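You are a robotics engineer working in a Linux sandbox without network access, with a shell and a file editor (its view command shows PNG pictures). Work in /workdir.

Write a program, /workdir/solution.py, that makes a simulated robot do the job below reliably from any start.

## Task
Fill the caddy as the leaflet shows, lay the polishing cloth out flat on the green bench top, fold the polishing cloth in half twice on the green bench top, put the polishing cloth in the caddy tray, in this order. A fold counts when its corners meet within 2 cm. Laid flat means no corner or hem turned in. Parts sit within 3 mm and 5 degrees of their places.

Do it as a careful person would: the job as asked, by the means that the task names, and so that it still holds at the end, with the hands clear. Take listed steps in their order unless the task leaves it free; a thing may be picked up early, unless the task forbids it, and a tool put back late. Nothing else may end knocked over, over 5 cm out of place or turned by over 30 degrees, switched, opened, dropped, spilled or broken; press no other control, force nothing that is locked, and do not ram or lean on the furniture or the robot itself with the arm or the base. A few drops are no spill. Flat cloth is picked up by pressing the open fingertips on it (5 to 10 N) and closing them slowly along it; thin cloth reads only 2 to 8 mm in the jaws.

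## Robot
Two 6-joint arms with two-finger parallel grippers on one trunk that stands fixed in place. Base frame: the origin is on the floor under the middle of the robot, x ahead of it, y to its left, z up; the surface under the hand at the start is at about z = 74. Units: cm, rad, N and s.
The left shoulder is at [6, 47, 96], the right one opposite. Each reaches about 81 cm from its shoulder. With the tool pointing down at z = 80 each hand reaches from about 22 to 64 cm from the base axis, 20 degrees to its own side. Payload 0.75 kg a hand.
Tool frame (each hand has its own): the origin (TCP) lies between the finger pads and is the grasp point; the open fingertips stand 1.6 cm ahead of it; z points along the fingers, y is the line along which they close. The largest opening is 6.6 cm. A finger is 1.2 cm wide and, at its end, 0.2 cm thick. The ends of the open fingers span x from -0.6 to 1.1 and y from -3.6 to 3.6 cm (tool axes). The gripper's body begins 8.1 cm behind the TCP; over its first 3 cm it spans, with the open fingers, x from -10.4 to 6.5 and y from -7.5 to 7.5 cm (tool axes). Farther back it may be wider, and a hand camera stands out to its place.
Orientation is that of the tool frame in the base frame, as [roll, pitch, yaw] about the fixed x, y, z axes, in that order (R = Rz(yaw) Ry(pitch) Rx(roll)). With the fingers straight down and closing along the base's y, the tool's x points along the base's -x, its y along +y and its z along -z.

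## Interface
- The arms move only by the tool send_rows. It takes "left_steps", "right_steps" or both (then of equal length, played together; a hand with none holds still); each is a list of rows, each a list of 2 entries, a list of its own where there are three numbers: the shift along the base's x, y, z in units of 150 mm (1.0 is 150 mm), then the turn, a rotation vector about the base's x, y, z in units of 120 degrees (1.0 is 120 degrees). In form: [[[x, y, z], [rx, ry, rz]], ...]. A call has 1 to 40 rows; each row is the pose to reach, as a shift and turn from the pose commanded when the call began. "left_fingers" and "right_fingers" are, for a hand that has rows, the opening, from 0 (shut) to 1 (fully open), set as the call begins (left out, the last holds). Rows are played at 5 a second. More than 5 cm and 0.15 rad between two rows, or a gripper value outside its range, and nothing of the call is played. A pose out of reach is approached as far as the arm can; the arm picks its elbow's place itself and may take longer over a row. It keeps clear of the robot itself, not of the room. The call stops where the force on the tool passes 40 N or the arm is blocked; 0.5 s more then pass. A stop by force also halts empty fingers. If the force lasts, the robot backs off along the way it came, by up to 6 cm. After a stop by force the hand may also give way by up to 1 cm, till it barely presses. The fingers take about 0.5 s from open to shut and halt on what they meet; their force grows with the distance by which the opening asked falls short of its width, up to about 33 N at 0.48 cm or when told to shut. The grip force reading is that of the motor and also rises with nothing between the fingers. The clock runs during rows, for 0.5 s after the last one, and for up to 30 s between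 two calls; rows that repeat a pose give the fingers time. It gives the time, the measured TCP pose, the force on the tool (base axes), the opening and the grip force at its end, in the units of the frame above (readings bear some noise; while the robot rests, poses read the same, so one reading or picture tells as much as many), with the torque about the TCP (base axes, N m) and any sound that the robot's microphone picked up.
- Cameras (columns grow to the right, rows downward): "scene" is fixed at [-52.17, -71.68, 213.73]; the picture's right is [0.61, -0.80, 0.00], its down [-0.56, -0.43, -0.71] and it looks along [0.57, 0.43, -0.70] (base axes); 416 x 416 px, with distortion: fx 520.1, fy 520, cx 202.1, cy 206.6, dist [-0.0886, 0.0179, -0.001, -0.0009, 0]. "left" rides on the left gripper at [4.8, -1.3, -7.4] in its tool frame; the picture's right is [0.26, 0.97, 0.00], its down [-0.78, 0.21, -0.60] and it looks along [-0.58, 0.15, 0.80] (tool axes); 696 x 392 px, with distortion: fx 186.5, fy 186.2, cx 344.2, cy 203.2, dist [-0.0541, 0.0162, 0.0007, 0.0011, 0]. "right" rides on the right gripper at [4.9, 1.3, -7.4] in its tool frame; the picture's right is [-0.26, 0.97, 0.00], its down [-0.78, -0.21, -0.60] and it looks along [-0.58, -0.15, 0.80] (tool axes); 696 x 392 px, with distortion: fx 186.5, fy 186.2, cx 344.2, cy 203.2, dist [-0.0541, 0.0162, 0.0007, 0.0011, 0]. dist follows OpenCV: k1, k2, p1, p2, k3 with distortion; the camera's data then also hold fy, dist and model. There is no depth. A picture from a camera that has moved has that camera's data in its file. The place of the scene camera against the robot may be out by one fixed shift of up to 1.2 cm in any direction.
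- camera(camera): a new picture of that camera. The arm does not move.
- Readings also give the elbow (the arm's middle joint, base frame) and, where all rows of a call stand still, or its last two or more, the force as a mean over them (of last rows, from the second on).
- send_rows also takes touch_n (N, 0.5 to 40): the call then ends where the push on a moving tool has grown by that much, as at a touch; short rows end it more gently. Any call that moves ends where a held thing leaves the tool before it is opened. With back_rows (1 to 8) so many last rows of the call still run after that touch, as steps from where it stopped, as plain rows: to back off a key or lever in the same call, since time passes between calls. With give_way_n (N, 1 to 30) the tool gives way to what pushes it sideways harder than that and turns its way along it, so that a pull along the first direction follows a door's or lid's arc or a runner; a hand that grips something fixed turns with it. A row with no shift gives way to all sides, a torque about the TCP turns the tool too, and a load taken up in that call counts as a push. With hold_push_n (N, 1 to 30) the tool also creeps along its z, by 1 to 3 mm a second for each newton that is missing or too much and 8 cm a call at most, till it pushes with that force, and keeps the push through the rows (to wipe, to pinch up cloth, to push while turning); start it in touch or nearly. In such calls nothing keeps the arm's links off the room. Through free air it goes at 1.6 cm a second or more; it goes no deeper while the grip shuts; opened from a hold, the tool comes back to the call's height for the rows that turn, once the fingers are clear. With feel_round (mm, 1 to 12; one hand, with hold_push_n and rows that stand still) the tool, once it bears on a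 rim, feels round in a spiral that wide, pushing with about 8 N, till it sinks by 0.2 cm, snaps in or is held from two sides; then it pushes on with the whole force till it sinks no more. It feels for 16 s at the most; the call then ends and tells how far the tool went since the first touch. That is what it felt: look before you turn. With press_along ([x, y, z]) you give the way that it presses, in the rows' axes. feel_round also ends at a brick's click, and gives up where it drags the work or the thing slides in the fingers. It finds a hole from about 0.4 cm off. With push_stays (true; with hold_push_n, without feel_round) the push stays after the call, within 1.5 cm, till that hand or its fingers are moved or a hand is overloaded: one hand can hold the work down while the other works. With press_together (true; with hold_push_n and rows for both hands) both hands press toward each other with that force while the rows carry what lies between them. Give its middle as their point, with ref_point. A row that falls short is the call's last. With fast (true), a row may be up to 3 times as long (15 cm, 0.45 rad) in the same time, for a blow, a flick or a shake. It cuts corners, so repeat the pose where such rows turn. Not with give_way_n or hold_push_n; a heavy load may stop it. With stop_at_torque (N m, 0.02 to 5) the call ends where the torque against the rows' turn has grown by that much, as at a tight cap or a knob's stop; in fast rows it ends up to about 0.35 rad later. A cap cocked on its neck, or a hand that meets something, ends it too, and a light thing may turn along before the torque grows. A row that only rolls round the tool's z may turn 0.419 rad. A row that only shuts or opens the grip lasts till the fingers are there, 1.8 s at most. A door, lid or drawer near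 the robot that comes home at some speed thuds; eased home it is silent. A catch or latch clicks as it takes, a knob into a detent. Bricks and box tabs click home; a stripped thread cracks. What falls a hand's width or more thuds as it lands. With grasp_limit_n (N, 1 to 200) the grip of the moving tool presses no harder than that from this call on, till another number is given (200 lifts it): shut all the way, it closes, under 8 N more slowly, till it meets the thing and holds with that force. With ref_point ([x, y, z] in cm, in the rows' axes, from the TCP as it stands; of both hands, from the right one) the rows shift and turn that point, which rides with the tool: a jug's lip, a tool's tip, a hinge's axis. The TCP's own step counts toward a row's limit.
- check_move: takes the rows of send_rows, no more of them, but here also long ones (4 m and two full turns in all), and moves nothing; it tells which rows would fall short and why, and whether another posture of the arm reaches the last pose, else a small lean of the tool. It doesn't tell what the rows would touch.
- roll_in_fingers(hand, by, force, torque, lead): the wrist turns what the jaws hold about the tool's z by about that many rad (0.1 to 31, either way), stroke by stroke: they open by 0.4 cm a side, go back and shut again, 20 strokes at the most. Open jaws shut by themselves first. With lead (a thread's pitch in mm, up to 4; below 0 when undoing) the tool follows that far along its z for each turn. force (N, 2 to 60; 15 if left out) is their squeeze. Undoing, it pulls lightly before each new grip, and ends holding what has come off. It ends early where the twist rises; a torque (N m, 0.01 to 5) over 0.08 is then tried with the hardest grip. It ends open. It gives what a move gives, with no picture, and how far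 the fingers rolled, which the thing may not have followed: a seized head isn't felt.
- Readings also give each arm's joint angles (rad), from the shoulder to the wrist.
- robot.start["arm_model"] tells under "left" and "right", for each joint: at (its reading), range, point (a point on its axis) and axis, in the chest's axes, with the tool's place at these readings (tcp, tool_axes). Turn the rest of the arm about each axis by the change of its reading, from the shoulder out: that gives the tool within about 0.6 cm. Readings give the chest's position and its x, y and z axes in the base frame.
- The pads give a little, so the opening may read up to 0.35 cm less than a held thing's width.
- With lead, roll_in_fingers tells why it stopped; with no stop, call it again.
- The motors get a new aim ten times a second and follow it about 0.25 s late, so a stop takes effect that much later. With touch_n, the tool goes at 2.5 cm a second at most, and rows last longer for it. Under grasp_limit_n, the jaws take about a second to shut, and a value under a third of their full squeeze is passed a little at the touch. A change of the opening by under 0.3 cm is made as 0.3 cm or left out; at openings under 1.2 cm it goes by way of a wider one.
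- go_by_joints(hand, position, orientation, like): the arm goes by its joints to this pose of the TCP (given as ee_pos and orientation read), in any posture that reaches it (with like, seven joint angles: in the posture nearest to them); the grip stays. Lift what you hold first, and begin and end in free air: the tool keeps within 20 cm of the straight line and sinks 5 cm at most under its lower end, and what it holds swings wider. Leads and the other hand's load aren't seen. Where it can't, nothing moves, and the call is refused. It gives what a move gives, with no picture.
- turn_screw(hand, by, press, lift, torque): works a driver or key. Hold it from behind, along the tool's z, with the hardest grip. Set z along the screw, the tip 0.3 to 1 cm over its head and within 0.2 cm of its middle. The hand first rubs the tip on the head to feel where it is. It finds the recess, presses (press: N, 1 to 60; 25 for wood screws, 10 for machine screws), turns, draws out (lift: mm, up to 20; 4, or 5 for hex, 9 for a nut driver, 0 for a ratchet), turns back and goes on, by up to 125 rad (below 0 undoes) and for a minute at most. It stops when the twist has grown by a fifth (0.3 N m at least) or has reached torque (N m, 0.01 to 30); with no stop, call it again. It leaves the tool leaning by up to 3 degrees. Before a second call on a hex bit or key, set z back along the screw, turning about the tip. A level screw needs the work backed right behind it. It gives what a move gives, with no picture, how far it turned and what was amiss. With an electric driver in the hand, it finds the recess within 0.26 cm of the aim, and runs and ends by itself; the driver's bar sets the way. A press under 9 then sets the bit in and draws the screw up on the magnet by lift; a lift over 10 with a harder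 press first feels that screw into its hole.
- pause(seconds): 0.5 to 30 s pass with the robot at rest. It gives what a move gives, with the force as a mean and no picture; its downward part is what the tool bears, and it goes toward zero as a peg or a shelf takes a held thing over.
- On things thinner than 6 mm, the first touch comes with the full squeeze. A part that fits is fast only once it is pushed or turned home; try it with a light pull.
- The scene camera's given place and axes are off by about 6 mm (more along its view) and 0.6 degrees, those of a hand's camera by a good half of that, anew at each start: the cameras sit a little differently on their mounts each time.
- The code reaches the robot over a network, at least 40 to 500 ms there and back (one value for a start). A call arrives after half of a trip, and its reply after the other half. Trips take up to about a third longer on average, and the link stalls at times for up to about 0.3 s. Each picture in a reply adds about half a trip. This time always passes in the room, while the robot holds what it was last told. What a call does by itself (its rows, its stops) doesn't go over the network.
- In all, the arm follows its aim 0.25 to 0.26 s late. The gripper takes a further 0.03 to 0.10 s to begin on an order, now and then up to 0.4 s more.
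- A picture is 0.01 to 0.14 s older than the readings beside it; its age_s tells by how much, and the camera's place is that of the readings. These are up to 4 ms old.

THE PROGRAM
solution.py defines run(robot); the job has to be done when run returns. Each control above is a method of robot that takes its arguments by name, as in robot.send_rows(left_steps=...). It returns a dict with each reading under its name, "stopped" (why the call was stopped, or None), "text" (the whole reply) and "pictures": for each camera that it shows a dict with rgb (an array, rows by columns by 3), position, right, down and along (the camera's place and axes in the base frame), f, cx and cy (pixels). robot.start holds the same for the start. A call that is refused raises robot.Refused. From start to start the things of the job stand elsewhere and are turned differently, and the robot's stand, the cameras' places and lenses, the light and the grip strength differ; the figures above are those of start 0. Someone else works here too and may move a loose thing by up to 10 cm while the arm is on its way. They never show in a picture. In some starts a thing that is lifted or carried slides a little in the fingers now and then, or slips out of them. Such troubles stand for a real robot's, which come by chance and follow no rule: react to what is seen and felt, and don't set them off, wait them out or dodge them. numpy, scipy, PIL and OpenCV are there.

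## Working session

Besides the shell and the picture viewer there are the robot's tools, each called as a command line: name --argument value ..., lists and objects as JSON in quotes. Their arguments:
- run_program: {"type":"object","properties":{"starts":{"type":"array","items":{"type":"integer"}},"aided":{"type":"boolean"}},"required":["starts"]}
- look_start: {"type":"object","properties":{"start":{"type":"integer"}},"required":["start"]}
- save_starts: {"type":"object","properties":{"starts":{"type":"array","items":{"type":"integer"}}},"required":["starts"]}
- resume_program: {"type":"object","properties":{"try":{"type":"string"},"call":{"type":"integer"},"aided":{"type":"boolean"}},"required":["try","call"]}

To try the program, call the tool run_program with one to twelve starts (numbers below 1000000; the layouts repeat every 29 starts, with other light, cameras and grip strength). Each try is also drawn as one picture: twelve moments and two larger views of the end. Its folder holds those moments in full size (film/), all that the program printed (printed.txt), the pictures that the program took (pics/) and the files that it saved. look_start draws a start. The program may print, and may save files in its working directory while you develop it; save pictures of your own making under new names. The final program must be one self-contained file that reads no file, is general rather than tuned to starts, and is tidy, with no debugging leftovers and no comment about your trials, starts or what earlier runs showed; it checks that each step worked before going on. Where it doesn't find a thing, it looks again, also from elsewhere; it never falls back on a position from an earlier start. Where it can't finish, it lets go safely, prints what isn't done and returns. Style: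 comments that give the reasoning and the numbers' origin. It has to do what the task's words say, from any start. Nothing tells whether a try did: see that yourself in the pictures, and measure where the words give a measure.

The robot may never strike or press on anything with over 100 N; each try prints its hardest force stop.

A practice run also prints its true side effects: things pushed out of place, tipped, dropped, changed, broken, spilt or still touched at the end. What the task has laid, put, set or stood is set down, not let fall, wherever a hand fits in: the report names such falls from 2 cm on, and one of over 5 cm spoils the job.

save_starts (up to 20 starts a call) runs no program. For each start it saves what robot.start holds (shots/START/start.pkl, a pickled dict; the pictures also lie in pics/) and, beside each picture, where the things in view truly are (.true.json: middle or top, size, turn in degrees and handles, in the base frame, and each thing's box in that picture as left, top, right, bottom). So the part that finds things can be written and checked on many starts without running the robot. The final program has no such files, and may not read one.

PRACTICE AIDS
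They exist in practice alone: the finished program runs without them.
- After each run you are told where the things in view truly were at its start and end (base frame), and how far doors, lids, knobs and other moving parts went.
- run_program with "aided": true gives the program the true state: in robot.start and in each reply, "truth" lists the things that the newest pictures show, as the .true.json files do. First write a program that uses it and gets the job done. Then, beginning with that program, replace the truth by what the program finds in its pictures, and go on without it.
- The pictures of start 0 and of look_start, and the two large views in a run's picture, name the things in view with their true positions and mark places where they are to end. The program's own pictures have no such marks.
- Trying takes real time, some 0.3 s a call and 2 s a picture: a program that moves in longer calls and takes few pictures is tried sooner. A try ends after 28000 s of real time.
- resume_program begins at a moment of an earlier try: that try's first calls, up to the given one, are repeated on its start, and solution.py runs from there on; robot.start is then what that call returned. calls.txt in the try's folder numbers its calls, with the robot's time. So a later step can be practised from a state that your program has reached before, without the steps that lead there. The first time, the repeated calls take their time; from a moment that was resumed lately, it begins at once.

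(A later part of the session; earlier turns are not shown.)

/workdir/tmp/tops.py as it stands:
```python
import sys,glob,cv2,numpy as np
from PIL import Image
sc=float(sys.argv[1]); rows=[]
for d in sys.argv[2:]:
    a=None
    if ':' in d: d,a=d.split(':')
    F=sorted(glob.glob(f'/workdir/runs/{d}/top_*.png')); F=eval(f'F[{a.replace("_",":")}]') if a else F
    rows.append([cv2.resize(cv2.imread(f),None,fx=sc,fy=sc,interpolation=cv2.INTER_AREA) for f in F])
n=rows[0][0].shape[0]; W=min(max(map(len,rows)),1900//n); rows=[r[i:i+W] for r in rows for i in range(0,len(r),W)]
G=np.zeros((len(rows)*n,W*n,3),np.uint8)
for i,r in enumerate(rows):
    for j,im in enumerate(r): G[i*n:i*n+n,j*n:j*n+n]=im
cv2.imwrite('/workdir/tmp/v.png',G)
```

run_program --starts '[468,469,470,471,472,473,474,475,476,477,478,479]' --aided true

```text
start 468: the program ran to its end; ended at 549 s after 205 calls; force stops 0; side effects: none; picture: runs/025_start468/film.png
truly, at the start (base frame, cm): lemon oil bottle middle [41.9, 48.0, 79.9], turned 49.0 degrees; paste wax jar middle [29.7, 43.8, 78.2], turned -108.0 degrees; nut lubricant stick middle [31.9, 38.3, 77.2], turned 3.0 degrees; lacquer gloss bottle middle [52.8, 46.1, 80.7], turned 122.0 degrees; string cleaner bottle middle [55.8, 39.7, 79.7], turned 176.0 degrees; polishing cloth middle [42.6, -28.1, 75.9], its own corners [[35.7, -21.2, 74.1], [33.5, -29.8, 75.4], [43.4, -25.6, 79.2], [47.2, -18.1, 74.1]], 21% lying open; green bench top top [64.8, 3.5, 74.0], turned 90.0 degrees; caddy tray top [40.3, 24.0, 74.6], turned -90.0 degrees; care caddy middle [44.3, 24.0, 75.6], turned -90.0 degrees; brown work board middle [45.2, 43.5, 74.6], turned -89.0 degrees
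truly, at the end (base frame, cm): lemon oil bottle middle [41.9, 48.0, 79.9], turned 49.0 degrees; paste wax jar middle [29.7, 43.8, 78.2], turned -108.0 degrees; nut lubricant stick middle [31.9, 38.3, 77.2], turned 3.0 degrees; lacquer gloss bottle middle [52.8, 46.1, 80.7], turned 122.0 degrees; string cleaner bottle middle [55.8, 39.7, 79.7], turned 176.0 degrees; polishing cloth middle [44.0, -15.0, 74.8], its own corners [[51.9, 1.8, 74.1], [29.1, -2.5, 74.5], [31.1, -26.8, 74.1], [48.1, -21.5, 74.1]], 66% lying open; green bench top top [64.8, 3.5, 74.0], turned 90.0 degrees; caddy tray top [40.3, 24.0, 74.6], turned -90.0 degrees; brown work board middle [45.2, 43.5, 74.6], turned -89.0 degrees; care caddy middle [44.3, 24.0, 75.6], turned -90.0 degrees

start 469: the program ran to its end; ended at 614 s after 259 calls; force stops 0; side effects: none; picture: runs/025_start469/film.png
truly, at the start (base frame, cm): lemon oil bottle middle [52.3, 43.2, 79.9], turned -158.0 degrees; paste wax jar middle [46.1, 48.8, 75.9], turned 0.0 degrees; nut lubricant stick middle [58.7, 35.5, 79.2], turned 179.0 degrees; lacquer gloss bottle middle [37.2, 33.8, 80.7], turned -166.0 degrees; string cleaner bottle middle [28.1, 36.2, 78.5], turned 79.0 degrees; polishing cloth middle [45.0, -30.5, 75.9], its own corners [[38.5, -26.4, 74.1], [36.2, -35.4, 75.9], [53.7, -29.9, 74.1], [45.9, -20.5, 74.3]], 23% lying open; green bench top top [64.8, -1.5, 74.0], turned 90.0 degrees; caddy tray top [40.3, 19.0, 74.6], turned -90.0 degrees; brown work board middle [45.3, 38.5, 74.6], turned -90.0 degrees; care caddy middle [44.3, 19.0, 75.6], turned -90.0 degrees; caddy leaflet middle [78.6, 17.6, 87.3], turned -98.0 degrees
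truly, at the end (base frame, cm): lemon oil bottle middle [52.3, 43.2, 79.9], turned -158.0 degrees; paste wax jar middle [46.1, 48.8, 75.9], turned 0.0 degrees; nut lubricant stick middle [58.7, 35.5, 79.2], turned 179.0 degrees; lacquer gloss bottle middle [37.2, 33.8, 80.7], turned -166.0 degrees; string cleaner bottle middle [28.1, 36.2, 78.5], turned 79.0 degrees; polishing cloth middle [43.1, -15.2, 74.8], its own corners [[27.8, -2.4, 74.1], [50.1, 1.3, 74.1], [48.0, -19.7, 74.1], [31.0, -31.1, 74.8]], 69% lying open; green bench top top [64.8, -1.5, 74.0], turned 90.0 degrees; caddy tray top [40.3, 19.0, 74.6], turned -90.0 degrees; brown work board middle [45.3, 38.5, 74.6], turned -90.0 degrees

start 470: the program ran to its end; ended at 543 s after 237 calls; force stops 0; side effects: none; picture: runs/025_start470/film.png
truly, at the start (base frame, cm): lemon oil bottle middle [37.5, 34.1, 79.9], turned 27.0 degrees; paste wax jar middle [53.5, 33.6, 78.2], turned 101.0 degrees; nut lubricant stick middle [62.3, 32.7, 78.0], turned -40.0 degrees; lacquer gloss bottle middle [58.7, 39.6, 80.7], turned -139.0 degrees; string cleaner bottle middle [40.9, 41.7, 79.7], turned 80.0 degrees; polishing cloth middle [45.3, -33.8, 76.0], its own corners [[38.0, -29.2, 74.1], [38.0, -39.3, 74.3], [54.6, -35.7, 74.1], [45.6, -21.9, 74.5]], 23% lying open; green bench top top [64.8, -1.5, 74.0], turned 90.0 degrees; caddy tray top [40.3, 19.0, 74.6], turned -90.0 degrees; care caddy middle [44.3, 19.0, 75.6], turned -90.0 degrees; brown work board middle [45.3, 38.5, 74.6], turned -90.0 degrees; caddy leaflet middle [79.2, 21.2, 87.3], turned -88.0 degrees
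truly, at the end (base frame, cm): lemon oil bottle middle [37.5, 34.1, 79.9], turned 27.0 degrees; paste wax jar middle [53.5, 33.6, 78.2], turned 101.0 degrees; nut lubricant stick middle [62.3, 32.7, 78.0], turned -40.0 degrees; lacquer gloss bottle middle [58.7, 39.6, 80.7], turned -139.0 degrees; string cleaner bottle middle [40.9, 41.7, 79.7], turned 80.0 degrees; polishing cloth middle [43.7, -13.9, 74.3], its own corners [[48.4, 0.8, 74.3], [30.4, 2.3, 74.3], [29.6, -29.1, 74.1], [48.7, -29.7, 74.1]], 77% lying open; green bench top top [64.8, -1.5, 74.0], turned 90.0 degrees; caddy tray top [40.3, 19.0, 74.6], turned -90.0 degrees; brown work board middle [45.3, 38.5, 74.6], turned -90.0 degrees

start 471: the program ran to its end; ended at 542 s after 220 calls; force stops 0; side effects: none; picture: runs/025_start471/film.png
truly, at the start (base frame, cm): lemon oil bottle middle [59.8, 38.3, 79.9], turned 170.0 degrees; paste wax jar middle [30.1, 39.0, 78.2], turned -13.0 degrees; nut lubricant stick middle [55.8, 48.2, 75.0], turned 0.0 degrees; lacquer gloss bottle middle [30.7, 51.7, 75.6], turned 180.0 degrees; string cleaner bottle middle [49.4, 39.2, 79.7], turned 95.0 degrees; polishing cloth middle [45.9, -29.5, 75.8], its own corners [[37.4, -26.8, 74.1], [37.5, -36.6, 75.2], [54.8, -28.5, 74.1], [43.7, -21.0, 74.1]], 26% lying open; green bench top top [64.8, -1.5, 74.0], turned 90.0 degrees; caddy tray top [40.3, 19.0, 74.6], turned -90.0 degrees; brown work board middle [45.3, 38.5, 74.6], turned -90.0 degrees; care caddy middle [44.3, 19.0, 75.6], turned -90.0 degrees
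truly, at the end (base frame, cm): lemon oil bottle middle [59.8, 38.3, 79.9], turned 170.0 degrees; paste wax jar middle [30.1, 39.0, 78.2], turned -13.0 degrees; nut lubricant stick middle [55.8, 48.2, 75.0], turned 0.0 degrees; lacquer gloss bottle middle [30.7, 51.7, 75.6], turned 180.0 degrees; string cleaner bottle middle [49.4, 39.2, 79.7], turned 95.0 degrees; polishing cloth middle [41.1, 15.3, 76.2], its own corners [[47.6, 3.1, 74.1], [46.6, 24.7, 74.7], [44.5, 26.8, 74.9], [47.8, 4.6, 74.1]], 31% lying open; green bench top top [64.8, -1.5, 74.0], turned 90.0 degrees; caddy tray top [40.3, 19.0, 74.6], turned -90.0 degrees; care caddy middle [44.3, 19.0, 75.6], turned -90.0 degrees; folded red t-shirt middle [46.2, -64.4, 76.9], turned -89.0 degrees; folded red t-shirt middle [47.9, -63.9, 74.9], turned -91.0 degrees; brown work board middle [45.3, 38.5, 74.6], turned -90.0 degrees; caddy leaflet middle [76.7, 25.7, 87.3], turned -86.0 degrees

start 472: the program ran to its end; ended at 690 s after 328 calls; force stops 0; side effects: none; picture: runs/025_start472/film.png
truly, at the start (base frame, cm): lemon oil bottle middle [37.1, 48.7, 75.4], turned -179.0 degrees; paste wax jar middle [31.6, 40.5, 78.2], turned 97.0 degrees; nut lubricant stick middle [42.5, 39.6, 79.2], turned -93.0 degrees; lacquer gloss bottle middle [37.7, 36.8, 80.7], turned -176.0 degrees; string cleaner bottle middle [54.6, 33.7, 77.2], turned 5.0 degrees; polishing cloth middle [52.8, -35.8, 76.0], its own corners [[47.1, -30.6, 74.1], [43.2, -37.1, 75.1], [61.6, -38.5, 74.1], [53.5, -26.1, 74.1]], 22% lying open; green bench top top [64.8, -1.5, 74.0], turned 90.0 degrees; caddy tray top [40.3, 19.0, 74.6], turned -90.0 degrees; care caddy middle [44.3, 19.0,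 75.6], turned -90.0 degrees; brown work board middle [45.5, 38.5, 74.6], turned -90.0 degrees; caddy leaflet middle [79.4, 15.2, 87.3], turned -106.0 degrees
truly, at the end (base frame, cm): lemon oil bottle middle [37.1, 48.7, 75.4], turned -179.0 degrees; paste wax jar middle [31.6, 40.5, 78.2], turned 97.0 degrees; nut lubricant stick middle [42.5, 39.6, 79.2], turned -93.0 degrees; lacquer gloss bottle middle [37.7, 36.8, 80.7], turned -176.0 degrees; string cleaner bottle middle [54.6, 33.7, 77.2], turned 5.0 degrees; polishing cloth middle [41.9, 16.7, 76.5], its own corners [[46.6, 6.2, 74.1], [45.2, 23.8, 74.7], [47.3, 23.3, 74.7], [45.4, 6.6, 74.6]], 25% lying open; green bench top top [64.8, -1.5, 74.0], turned 90.0 degrees; caddy tray top [40.3, 19.0, 74.6], turned -90.0 degrees; care caddy middle [44.3, 19.0, 75.6], turned -90.0 degrees; folded red t-shirt middle [46.2, -64.4, 76.9], turned -89.0 degrees; folded red t-shirt middle [47.9, -63.9, 74.9], turned -91.0 degrees; brown work board middle [45.5, 38.5, 74.6], turned -90.0 degrees

start 473: the program ran to its end; ended at 630 s after 277 calls; force stops 0; side effects: none; picture: runs/025_start473/film.png
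truly, at the start (base frame, cm): lemon oil bottle middle [67.3, 49.2, 75.4], turned -91.0 degrees; paste wax jar middle [34.6, 44.0, 78.2], turned 95.0 degrees; nut lubricant stick middle [42.2, 54.5, 78.0], turned -19.0 degrees; lacquer gloss bottle middle [51.6, 61.5, 75.6], turned -1.0 degrees; string cleaner bottle middle [33.1, 52.2, 79.7], turned 112.0 degrees; polishing cloth middle [55.7, -24.7, 75.9], its own corners [[50.2, -20.1, 74.1], [46.4, -28.8, 74.1], [63.3, -29.1, 74.1], [61.2, -13.4, 74.1]], 26% lying open; green bench top top [64.8, 8.5, 74.0], turned 90.0 degrees; caddy tray top [40.3, 29.0, 74.6], turned -90.0 degrees; brown work board middle [44.9, 48.3, 74.6], turned -91.0 degrees; care caddy middle [44.3, 29.0, 75.6], turned -90.0 degrees
truly, at the end (base frame, cm): lemon oil bottle middle [67.3, 49.2, 75.4], turned -91.0 degrees; paste wax jar middle [34.6, 44.0, 78.2], turned 95.0 degrees; nut lubricant stick middle [42.2, 54.5, 78.0], turned -19.0 degrees; lacquer gloss bottle middle [51.6, 61.5, 75.6], turned -1.0 degrees; string cleaner bottle middle [33.1, 52.2, 79.7], turned 112.0 degrees; polishing cloth middle [37.4, -7.7, 76.4], its own corners [[36.5, -12.2, 74.1], [28.0, -10.9, 75.1], [40.8, -9.0, 76.8], [33.7, -3.9, 74.4]], 16% lying open; green bench top top [64.8, 8.5, 74.0], turned 90.0 degrees; caddy tray top [40.3, 29.0, 74.6], turned -90.0 degrees; brown work board middle [44.9, 48.3, 74.6], turned -91.0 degrees; care caddy middle [44.3, 29.0, 75.6], turned -90.0 degrees

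start 474: the program ran to its end; ended at 548 s after 225 calls; force stops 0; side effects: none; picture: runs/025_start474/film.png
truly, at the start (base frame, cm): lemon oil bottle middle [43.5, 39.5, 78.7], turned 89.0 degrees; paste wax jar middle [35.1, 28.8, 78.2], turned 11.0 degrees; lacquer gloss bottle middle [54.8, 29.4, 80.7], turned -135.0 degrees; string cleaner bottle middle [61.2, 43.8, 75.2], turned -178.0 degrees; polishing cloth middle [47.9, -40.7, 75.9], its own corners [[40.6, -36.2, 74.2], [39.3, -45.9, 74.1], [55.9, -41.4, 74.1], [51.8, -28.3, 74.1]], 26% lying open; green bench top top [64.8, -6.5, 74.0], turned 90.0 degrees; caddy tray top [40.3, 14.0, 74.6], turned -90.0 degrees; care caddy middle [44.3, 14.0, 75.6], turned -90.0 degrees
truly, at the end (base frame, cm): lemon oil bottle middle [43.5, 39.5, 78.7], turned 89.0 degrees; paste wax jar middle [35.1, 28.8, 78.2], turned 11.0 degrees; nut lubricant stick middle [57.5, 35.6, 79.2], turned 23.0 degrees; lacquer gloss bottle middle [54.8, 29.4, 80.7], turned -135.0 degrees; string cleaner bottle middle [61.2, 43.8, 75.2], turned -178.0 degrees; polishing cloth middle [43.7, -19.4, 74.6], its own corners [[28.7, -6.1, 74.1], [30.5, -30.7, 74.1], [47.2, -28.2, 74.2], [50.4, -3.2, 74.2]], 66% lying open; green bench top top [64.8, -6.5, 74.0], turned 90.0 degrees; caddy tray top [40.3, 14.0, 74.6], turned -90.0 degrees; brown work board middle [47.3, 32.9, 74.6], turned -87.0 degrees

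start 475: the program ran to its end; ended at 552 s after 259 calls; force stops 0; side effects: none; picture: runs/025_start475/film.png
truly, at the start (base frame, cm): lemon oil bottle middle [56.6, 36.3, 79.9], turned -13.0 degrees; paste wax jar middle [31.7, 45.9, 75.9], turned -179.0 degrees; nut lubricant stick middle [62.0, 33.2, 78.0], turned -144.0 degrees; lacquer gloss bottle middle [31.0, 36.0, 80.7], turned -146.0 degrees; string cleaner bottle middle [47.9, 47.3, 75.2], turned -4.0 degrees; polishing cloth middle [46.0, -33.7, 75.8], its own corners [[37.7, -31.4, 74.1], [38.5, -41.0, 75.0], [53.7, -32.0, 74.1], [46.3, -23.8, 75.5]], 29% lying open; green bench top top [64.8, -1.5, 74.0], turned 90.0 degrees; caddy tray top [40.3, 19.0, 74.6], turned -90.0 degrees; brown work board middle [44.4, 37.4, 74.6], turned -87.0 degrees; care caddy middle [44.3, 19.0, 75.6], turned -90.0 degrees
truly, at the end (base frame, cm): lemon oil bottle middle [56.6, 36.3, 79.9], turned -13.0 degrees; paste wax jar middle [31.7, 45.9, 75.9], turned -179.0 degrees; nut lubricant stick middle [62.0, 33.2, 78.0], turned -144.0 degrees; lacquer gloss bottle middle [31.0, 36.0, 80.7], turned -146.0 degrees; string cleaner bottle middle [47.9, 47.3, 75.2], turned -4.0 degrees; polishing cloth middle [40.3, -13.1, 74.7], its own corners [[52.2, 2.9, 74.1], [33.8, -4.1, 75.0], [25.3, -26.9, 74.2], [54.8, -21.0, 74.1]], 70% lying open; green bench top top [64.8, -1.5, 74.0], turned 90.0 degrees; caddy tray top [40.3, 19.0, 74.6], turned -90.0 degrees; brown work board middle [44.4, 37.4, 74.6], turned -87.0 degrees

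start 476: the program ran to its end; ended at 635 s after 269 calls; force stops 0; side effects: none; picture: runs/025_start476/film.png
truly, at the start (base frame, cm): lemon oil bottle middle [60.4, 43.0, 79.9], turned -120.0 degrees; paste wax jar middle [31.4, 41.0, 78.2], turned 14.0 degrees; nut lubricant stick middle [43.4, 45.1, 78.0], turned -98.0 degrees; lacquer gloss bottle middle [58.4, 34.3, 80.7], turned 147.0 degrees; string cleaner bottle middle [38.5, 39.7, 79.7], turned 71.0 degrees; polishing cloth middle [55.8, -34.2, 75.9], its own corners [[49.3, -30.6, 74.1], [45.3, -36.9, 75.0], [64.6, -34.5, 74.1], [59.6, -23.7, 74.1]], 26% lying open; green bench top top [64.8, -1.5, 74.0], turned 90.0 degrees; caddy tray top [40.3, 19.0, 74.6], turned -90.0 degrees; care caddy middle [44.3, 19.0, 75.6], turned -90.0 degrees; brown work board middle [45.3, 38.5, 74.6], turned -90.0 degrees
truly, at the end (base frame, cm): lemon oil bottle middle [60.4, 43.0, 79.9], turned -120.0 degrees; paste wax jar middle [31.4, 41.0, 78.2], turned 14.0 degrees; nut lubricant stick middle [43.4, 45.1, 78.0], turned -98.0 degrees; lacquer gloss bottle middle [58.4, 34.3, 80.7], turned 147.0 degrees; string cleaner bottle middle [38.5, 39.7, 79.7], turned 71.0 degrees; polishing cloth middle [42.3, -9.9, 74.4], its own corners [[49.8, 7.9, 74.1], [61.0, -21.2, 74.1], [30.5, -28.1, 74.1], [26.9, 2.6, 74.1]], 88% lying open; green bench top top [64.8, -1.5, 74.0], turned 90.0 degrees; caddy tray top [40.3, 19.0, 74.6], turned -90.0 degrees; brown work board middle [45.3, 38.5, 74.6], turned -90.0 degrees

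start 477: the program ran to its end; ended at 684 s after 297 calls; force stops 0; side effects: none; picture: runs/025_start477/film.png
truly, at the start (base frame, cm): lemon oil bottle middle [48.0, 39.3, 79.9], turned -90.0 degrees; paste wax jar middle [34.6, 37.2, 78.2], turned -19.0 degrees; nut lubricant stick middle [47.2, 44.7, 78.0], turned 53.0 degrees; lacquer gloss bottle middle [34.1, 51.1, 75.6], turned 1.0 degrees; string cleaner bottle middle [40.5, 43.0, 79.7], turned 133.0 degrees; polishing cloth middle [51.3, -33.2, 76.0], its own corners [[46.4, -28.0, 74.1], [41.3, -35.4, 75.0], [59.1, -36.1, 74.1], [55.9, -23.6, 74.1]], 25% lying open; green bench top top [64.8, -1.5, 74.0], turned 90.0 degrees; caddy tray top [40.3, 19.0, 74.6], turned -90.0 degrees; brown work board middle [45.3, 38.5, 74.6], turned -90.0 degrees; care caddy middle [44.3, 19.0, 75.6], turned -90.0 degrees
truly, at the end (base frame, cm): lemon oil bottle middle [48.0, 39.3, 79.9], turned -90.0 degrees; paste wax jar middle [34.6, 37.2, 78.2], turned -19.0 degrees; nut lubricant stick middle [47.2, 44.7, 78.0], turned 53.0 degrees; lacquer gloss bottle middle [34.1, 51.1, 75.6], turned 1.0 degrees; string cleaner bottle middle [40.5, 43.0, 79.7], turned 133.0 degrees; polishing cloth middle [43.2, 19.1, 76.0], its own corners [[46.7, 17.1, 74.7], [45.8, 15.4, 74.9], [48.7, 22.5, 77.7], [49.1, 23.5, 77.2]], 21% lying open; green bench top top [64.8, -1.5, 74.0], turned 90.0 degrees; caddy tray top [40.3, 19.0, 74.6], turned -90.0 degrees; care caddy middle [44.3, 19.0, 75.6], turned -90.0 degrees; folded red t-shirt middle [46.2, -64.4, 76.9], turned -89.0 degrees; folded red t-shirt middle [47.9, -63.9, 74.9], turned -91.0 degrees; brown work board middle [45.3, 38.5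, 74.6], turned -90.0 degrees

start 478: the program ran to its end; ended at 753 s after 309 calls; force stops 2, the hardest at 61 N; side effects: none; picture: runs/025_start478/film.png
truly, at the start (base frame, cm): lemon oil bottle middle [52.4, 31.3, 78.2], turned 3.0 degrees; paste wax jar middle [32.5, 49.8, 75.9], turned 3.0 degrees; nut lubricant stick middle [62.1, 32.7, 78.0], turned -24.0 degrees; lacquer gloss bottle middle [34.1, 34.8, 80.7], turned -109.0 degrees; string cleaner bottle middle [62.9, 37.5, 78.5], turned -167.0 degrees; polishing cloth middle [44.8, -34.5, 76.2], its own corners [[36.6, -30.1, 74.1], [36.8, -40.2, 75.0], [49.5, -31.6, 74.1], [47.5, -21.3, 74.1]], 22% lying open; green bench top top [64.8, -1.5, 74.0], turned 90.0 degrees; caddy tray top [40.3, 19.0, 74.6], turned -90.0 degrees; care caddy middle [44.3, 19.0, 75.6], turned -90.0 degrees; brown work board middle [45.3, 38.5, 74.6], turned -90.0 degrees
truly, at the end (base frame, cm): lemon oil bottle middle [52.4, 31.3, 78.2], turned 3.0 degrees; paste wax jar middle [32.5, 49.8, 75.9], turned 3.0 degrees; lacquer gloss bottle middle [34.1, 34.8, 80.7], turned -109.0 degrees; string cleaner bottle middle [62.9, 37.5, 78.5], turned -167.0 degrees; polishing cloth middle [35.3, -6.7, 74.4], its own corners [[41.0, 1.6, 74.1], [41.6, 2.1, 74.1], [41.6, 2.1, 74.5], [34.4, -5.9, 75.4]], 26% lying open; green bench top top [64.8, -1.5, 74.0], turned 90.0 degrees; folded red t-shirt middle [46.2, -64.4, 76.9], turned -89.0 degrees; folded red t-shirt middle [47.9, -63.9, 74.9], turned -91.0 degrees; brown work board middle [45.3, 38.5, 74.6], turned -90.0 degrees
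EXC   File "solution.py", line 1999, in best_of
    raise Trouble(f"the {arm.name} hand can't reach the cloth at {np.round(tip[:2])}")
<run_path>.Trouble: the left hand can't reach the cloth at [27. -8.]

start 479: the program ran to its end; ended at 556 s after 220 calls; force stops 0; side effects: none; picture: runs/025_start479/film.png
truly, at the start (base frame, cm): lemon oil bottle middle [30.6, 33.6, 77.4], turned -176.0 degrees; paste wax jar middle [52.6, 36.1, 78.2], turned -54.0 degrees; nut lubricant stick middle [62.7, 40.2, 78.0], turned 134.0 degrees; lacquer gloss bottle middle [30.5, 41.1, 80.7], turned 25.0 degrees; string cleaner bottle middle [55.1, 41.7, 79.7], turned -77.0 degrees; polishing cloth middle [49.7, -32.3, 75.8], its own corners [[45.0, -25.9, 74.1], [38.8, -31.9, 74.9], [57.5, -36.2, 74.1], [54.8, -22.0, 74.1]], 26% lying open; green bench top top [64.8, -1.5, 74.0], turned 90.0 degrees; caddy tray top [40.3, 19.0, 74.6], turned -90.0 degrees; care caddy middle [44.3, 19.0, 75.6], turned -90.0 degrees; brown work board middle [45.3, 38.5, 74.6], turned -90.0 degrees
truly, at the end (base frame, cm): lemon oil bottle middle [30.6, 33.6, 77.4], turned -176.0 degrees; paste wax jar middle [52.6, 36.1, 78.2], turned -54.0 degrees; nut lubricant stick middle [62.7, 40.2, 78.0], turned 134.0 degrees; lacquer gloss bottle middle [30.5, 41.1, 80.7], turned 25.0 degrees; string cleaner bottle middle [55.1, 41.7, 79.7], turned -77.0 degrees; polishing cloth middle [43.3, -14.8, 74.8], its own corners [[51.4, -22.1, 74.1], [32.6, -31.2, 75.2], [27.3, -1.6, 74.1], [52.4, 0.7, 74.1]], 77% lying open; green bench top top [64.8, -1.5, 74.0], turned 90.0 degrees; caddy tray top [40.3, 19.0, 74.6], turned -90.0 degrees; brown work board middle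 [45.3, 38.5, 74.6], turned -90.0 degrees
```

```bash
cd /workdir; for s in runs/025_start*; do echo "== $s"; grep -E "^(VARIANT|LOOK|FLAT|TROUBLE|END)" $s/log.txt | cut -c1-110 | awk '{ if ($1=="LOOK") print $1,$2,$3,$4,$6; else print }' | tr '\n' ';' | cut -c1-700; echo; done; python3 tmp/tops.py 0.62 025_start468 025_start469 025_start470 025_start471 025_start472 025_start473
```

```text
== runs/025_start468
VARIANT [['scoop', 4.5, 0.7, 0, 0.17]] [0];LOOK heap 21 61.0 0.21;LOOK open_out 83 229.2 0.33;LOOK open_out 139 373.9 0.74;TROUBLE the right hand can't reach the cloth at [ 28. -27.];LOOK let_go 150 396.0 0.74;TROUBLE the right hand can't reach the cloth at [ 27. -27.];LOOK let_go 161 418.8 0.74;LOOK open_out 205 548.3 0.67;

== runs/025_start469
VARIANT [['scoop', 4.5, 0.7, 0, 0.09]] [0];LOOK heap 21 54.1 0.22;LOOK open_out 82 210.7 0.68;TROUBLE the right hand can't reach the cloth at [ 28. -30.];LOOK let_go 91 225.5 0.68;TROUBLE the right hand can't reach the cloth at [ 29. -30.];LOOK let_go 100 241.2 0.69;LOOK open_out 146 356.7 0.67;LOOK turn_round 171 420.2 0.63;TROUBLE the right hand can't reach the cloth at [ 28. -21.];LOOK let_go 180 435.9 0.64;TROUBLE the right hand can't reach the cloth at [ 28. -21.];LOOK let_go 189 451.7 0.63;LOOK open_out 259 613.3 0.69;

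== runs/025_start470
VARIANT [['scoop', 3.6, 0.8, 1.0, 0.17]] [0];LOOK heap 21 56.0 0.21;LOOK open_out 85 218.1 0.92;LOOK turn_round 136 324.5 0.79;LOOK lay_flat 167 389.5 1.0;FLAT True [['scoop', 3.6, 0.8, 1.0, 0.17]];TROUBLE the cloth couldn't be pinched up;LOOK let_go 206 469.6 0.96;LOOK turn_round 237 542.7 0.78;

== runs/025_start471
VARIANT [['pleat', 4, -1, 0, 0]] [0];LOOK heap 21 59.1 0.26;LOOK open_out 82 223.8 0.71;LOOK turn_round 129 328.3 0.79;LOOK lay_flat 166 411.9 1.0;FLAT True [['pleat', 4, -1, 0, 0]];LOOK fold1 188 468.3 0.5;LOOK fold2 204 499.0 0.26;END 220 541.0 T[[47.3,3.4,0.1],[45.8,24.9,0.7],[43.7,27.0,0.9],[47.5,4.9,0.1]] open 0.31 top 79.2;

== runs/025_start472
VARIANT [['scoop', 4.5, 0.7, 0, 0.17]] [0];LOOK heap 21 53.2 0.23;LOOK open_out 73 178.4 0.68;TROUBLE the cloth couldn't be pinched up;LOOK let_go 122 260.6 0.61;LOOK turn_round 148 322.4 0.79;LOOK turn_round 194 419.4 0.77;LOOK turn_round 241 512.3 0.75;LOOK lay_flat 273 573.3 0.98;FLAT True [['scoop', 4.5, 0.7, 0, 0.17]];LOOK fold1 295 624.2 0.48;LOOK fold2 311 651.4 0.25;END 328 689.5 T[[46.5,6.8,0.1],[44.9,24.4,0.7],[47.0,23.9,0.7],[45.3,7.2,0.6]] open 0.25 top 79.7;

== runs/025_start473
VARIANT [['scoop', 4.5, 0.7, 0, 0.09]] [0];LOOK heap 23 54.8 0.26;LOOK open_out 94 221.0 0.42;TROUBLE the hands were stopped: stopped in row 37 (right hand): the held thing left the tool; the commanded po;LOOK let_go 110 263.2 0.24;LOOK open_out 181 428.3 0.41;TROUBLE two opposite corners were not found;LOOK let_go 277 629.9 0.15;

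== runs/025_start474
VARIANT [['scoop', 3.6, 0.8, 1.0, 0.17]] [2];LOOK heap 23 60.6 0.25;LOOK open_out 84 207.4 0.39;LOOK open_out 157 377.4 0.35;LOOK open_out 225 548.1 0.67;

== runs/025_start475
VARIANT [['pleat', 4, -1, 0, 0]] [2];LOOK heap 21 54.2 0.29;TROUBLE two opposite corners were not found;LOOK let_go 122 252.8 0.18;LOOK open_out 191 424.3 0.81;TROUBLE the cloth couldn't be pinched up;LOOK let_go 248 532.6 0.7;TROUBLE the right hand can't reach the cloth at [ 26. -27.];LOOK let_go 259 551.5 0.7;

== runs/025_start476
VARIANT [['scoop', 4.5, 0.7, 0, 0.17]] [2];LOOK heap 23 63.9 0.26;LOOK open_out 84 232.8 0.75;TROUBLE the cloth couldn't be pinched up;LOOK let_go 122 305.5 0.73;LOOK turn_round 168 408.7 0.78;LOOK turn_round 217 526.2 0.8;LOOK lay_flat 269 634.2 0.87;FLAT False [['scoop', 4.5, 0.7, 0, 0.17]];

== runs/025_start477
VARIANT [['scoop', 4.5, 0.7, 0, 0.09]] [2];LOOK heap 21 54.5 0.24;LOOK open_out 81 199.3 0.37;LOOK open_out 130 321.4 0.69;LOOK turn_round 158 390.0 0.81;LOOK turn_round 206 490.9 0.79;LOOK lay_flat 246 565.0 0.98;FLAT True [['scoop', 4.5, 0.7, 0, 0.09]];LOOK fold1 267 620.0 0.49;LOOK fold2 281 646.1 0.25;END 297 683.8 T[[46.9,17.4,0.7],[46.0,15.7,0.9],[48.9,22.8,3.7],[49.3,23.8,3.2]] open 0.21 top 79.4;

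== runs/025_start478
VARIANT [['scoop', 3.6, 0.8, 1.0, 0.17]] [2];LOOK heap 21 61.2 0.21;LOOK open_out 84 218.8 0.73;TROUBLE the hands were stopped: stopped in row 25 (left hand): the held thing left the tool; the commanded pos;LOOK let_go 115 293.1 0.99;TROUBLE the hands were stopped: stopped in row 12 (left hand): the held thing left the tool; the commanded pos;LOOK let_go 167 415.1 0.22;LOOK open_out 211 538.8 0.78;TROUBLE the cloth has slipped out;LOOK let_go 272 659.3 0.99;LOOK fold1 293 717.3 0.5;LOOK fold2 308 748.2 0.26;

== runs/025_start479
VARIANT [['pleat', 4, -1, 0, 0]] [2];LOOK heap 21 59.3 0.25;LOOK open_out 90 233.7 0.4;LOOK open_out 155 393.1 0.68;TROUBLE the right hand can't reach the cloth at [ 28. -26.];LOOK let_go 164 410.4 0.68;TROUBLE the right hand can't reach the cloth at [ 28. -27.];LOOK let_go 173 427.8 0.68;LOOK open_out 220 554.9 0.78;
```

View /workdir/tmp/v.png

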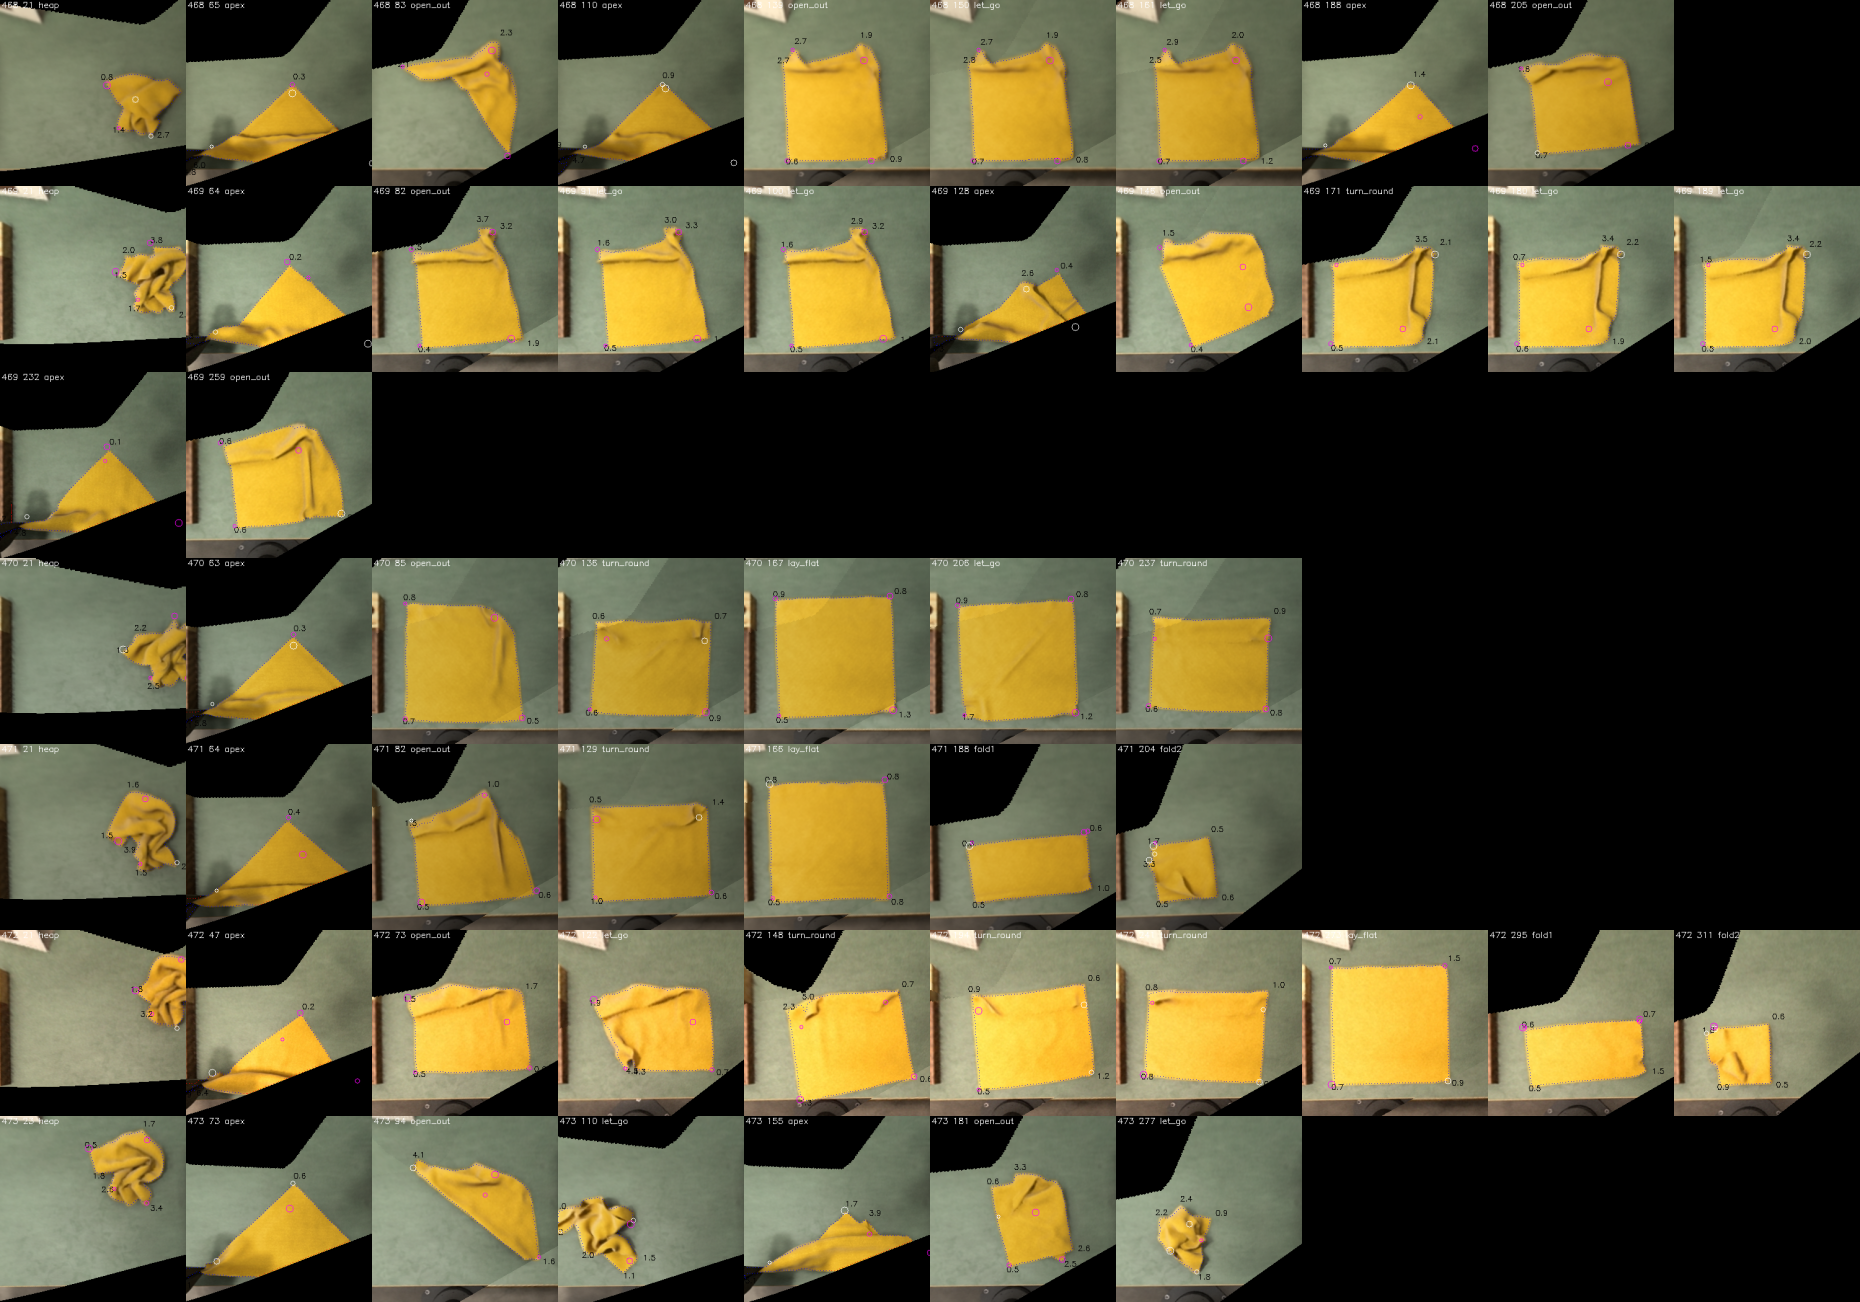

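```bash
cd /workdir; python3 tmp/tops.py 0.62 025_start474 025_start475 025_start476 025_start477 025_start478 025_start479
```

```text
(no output)
```

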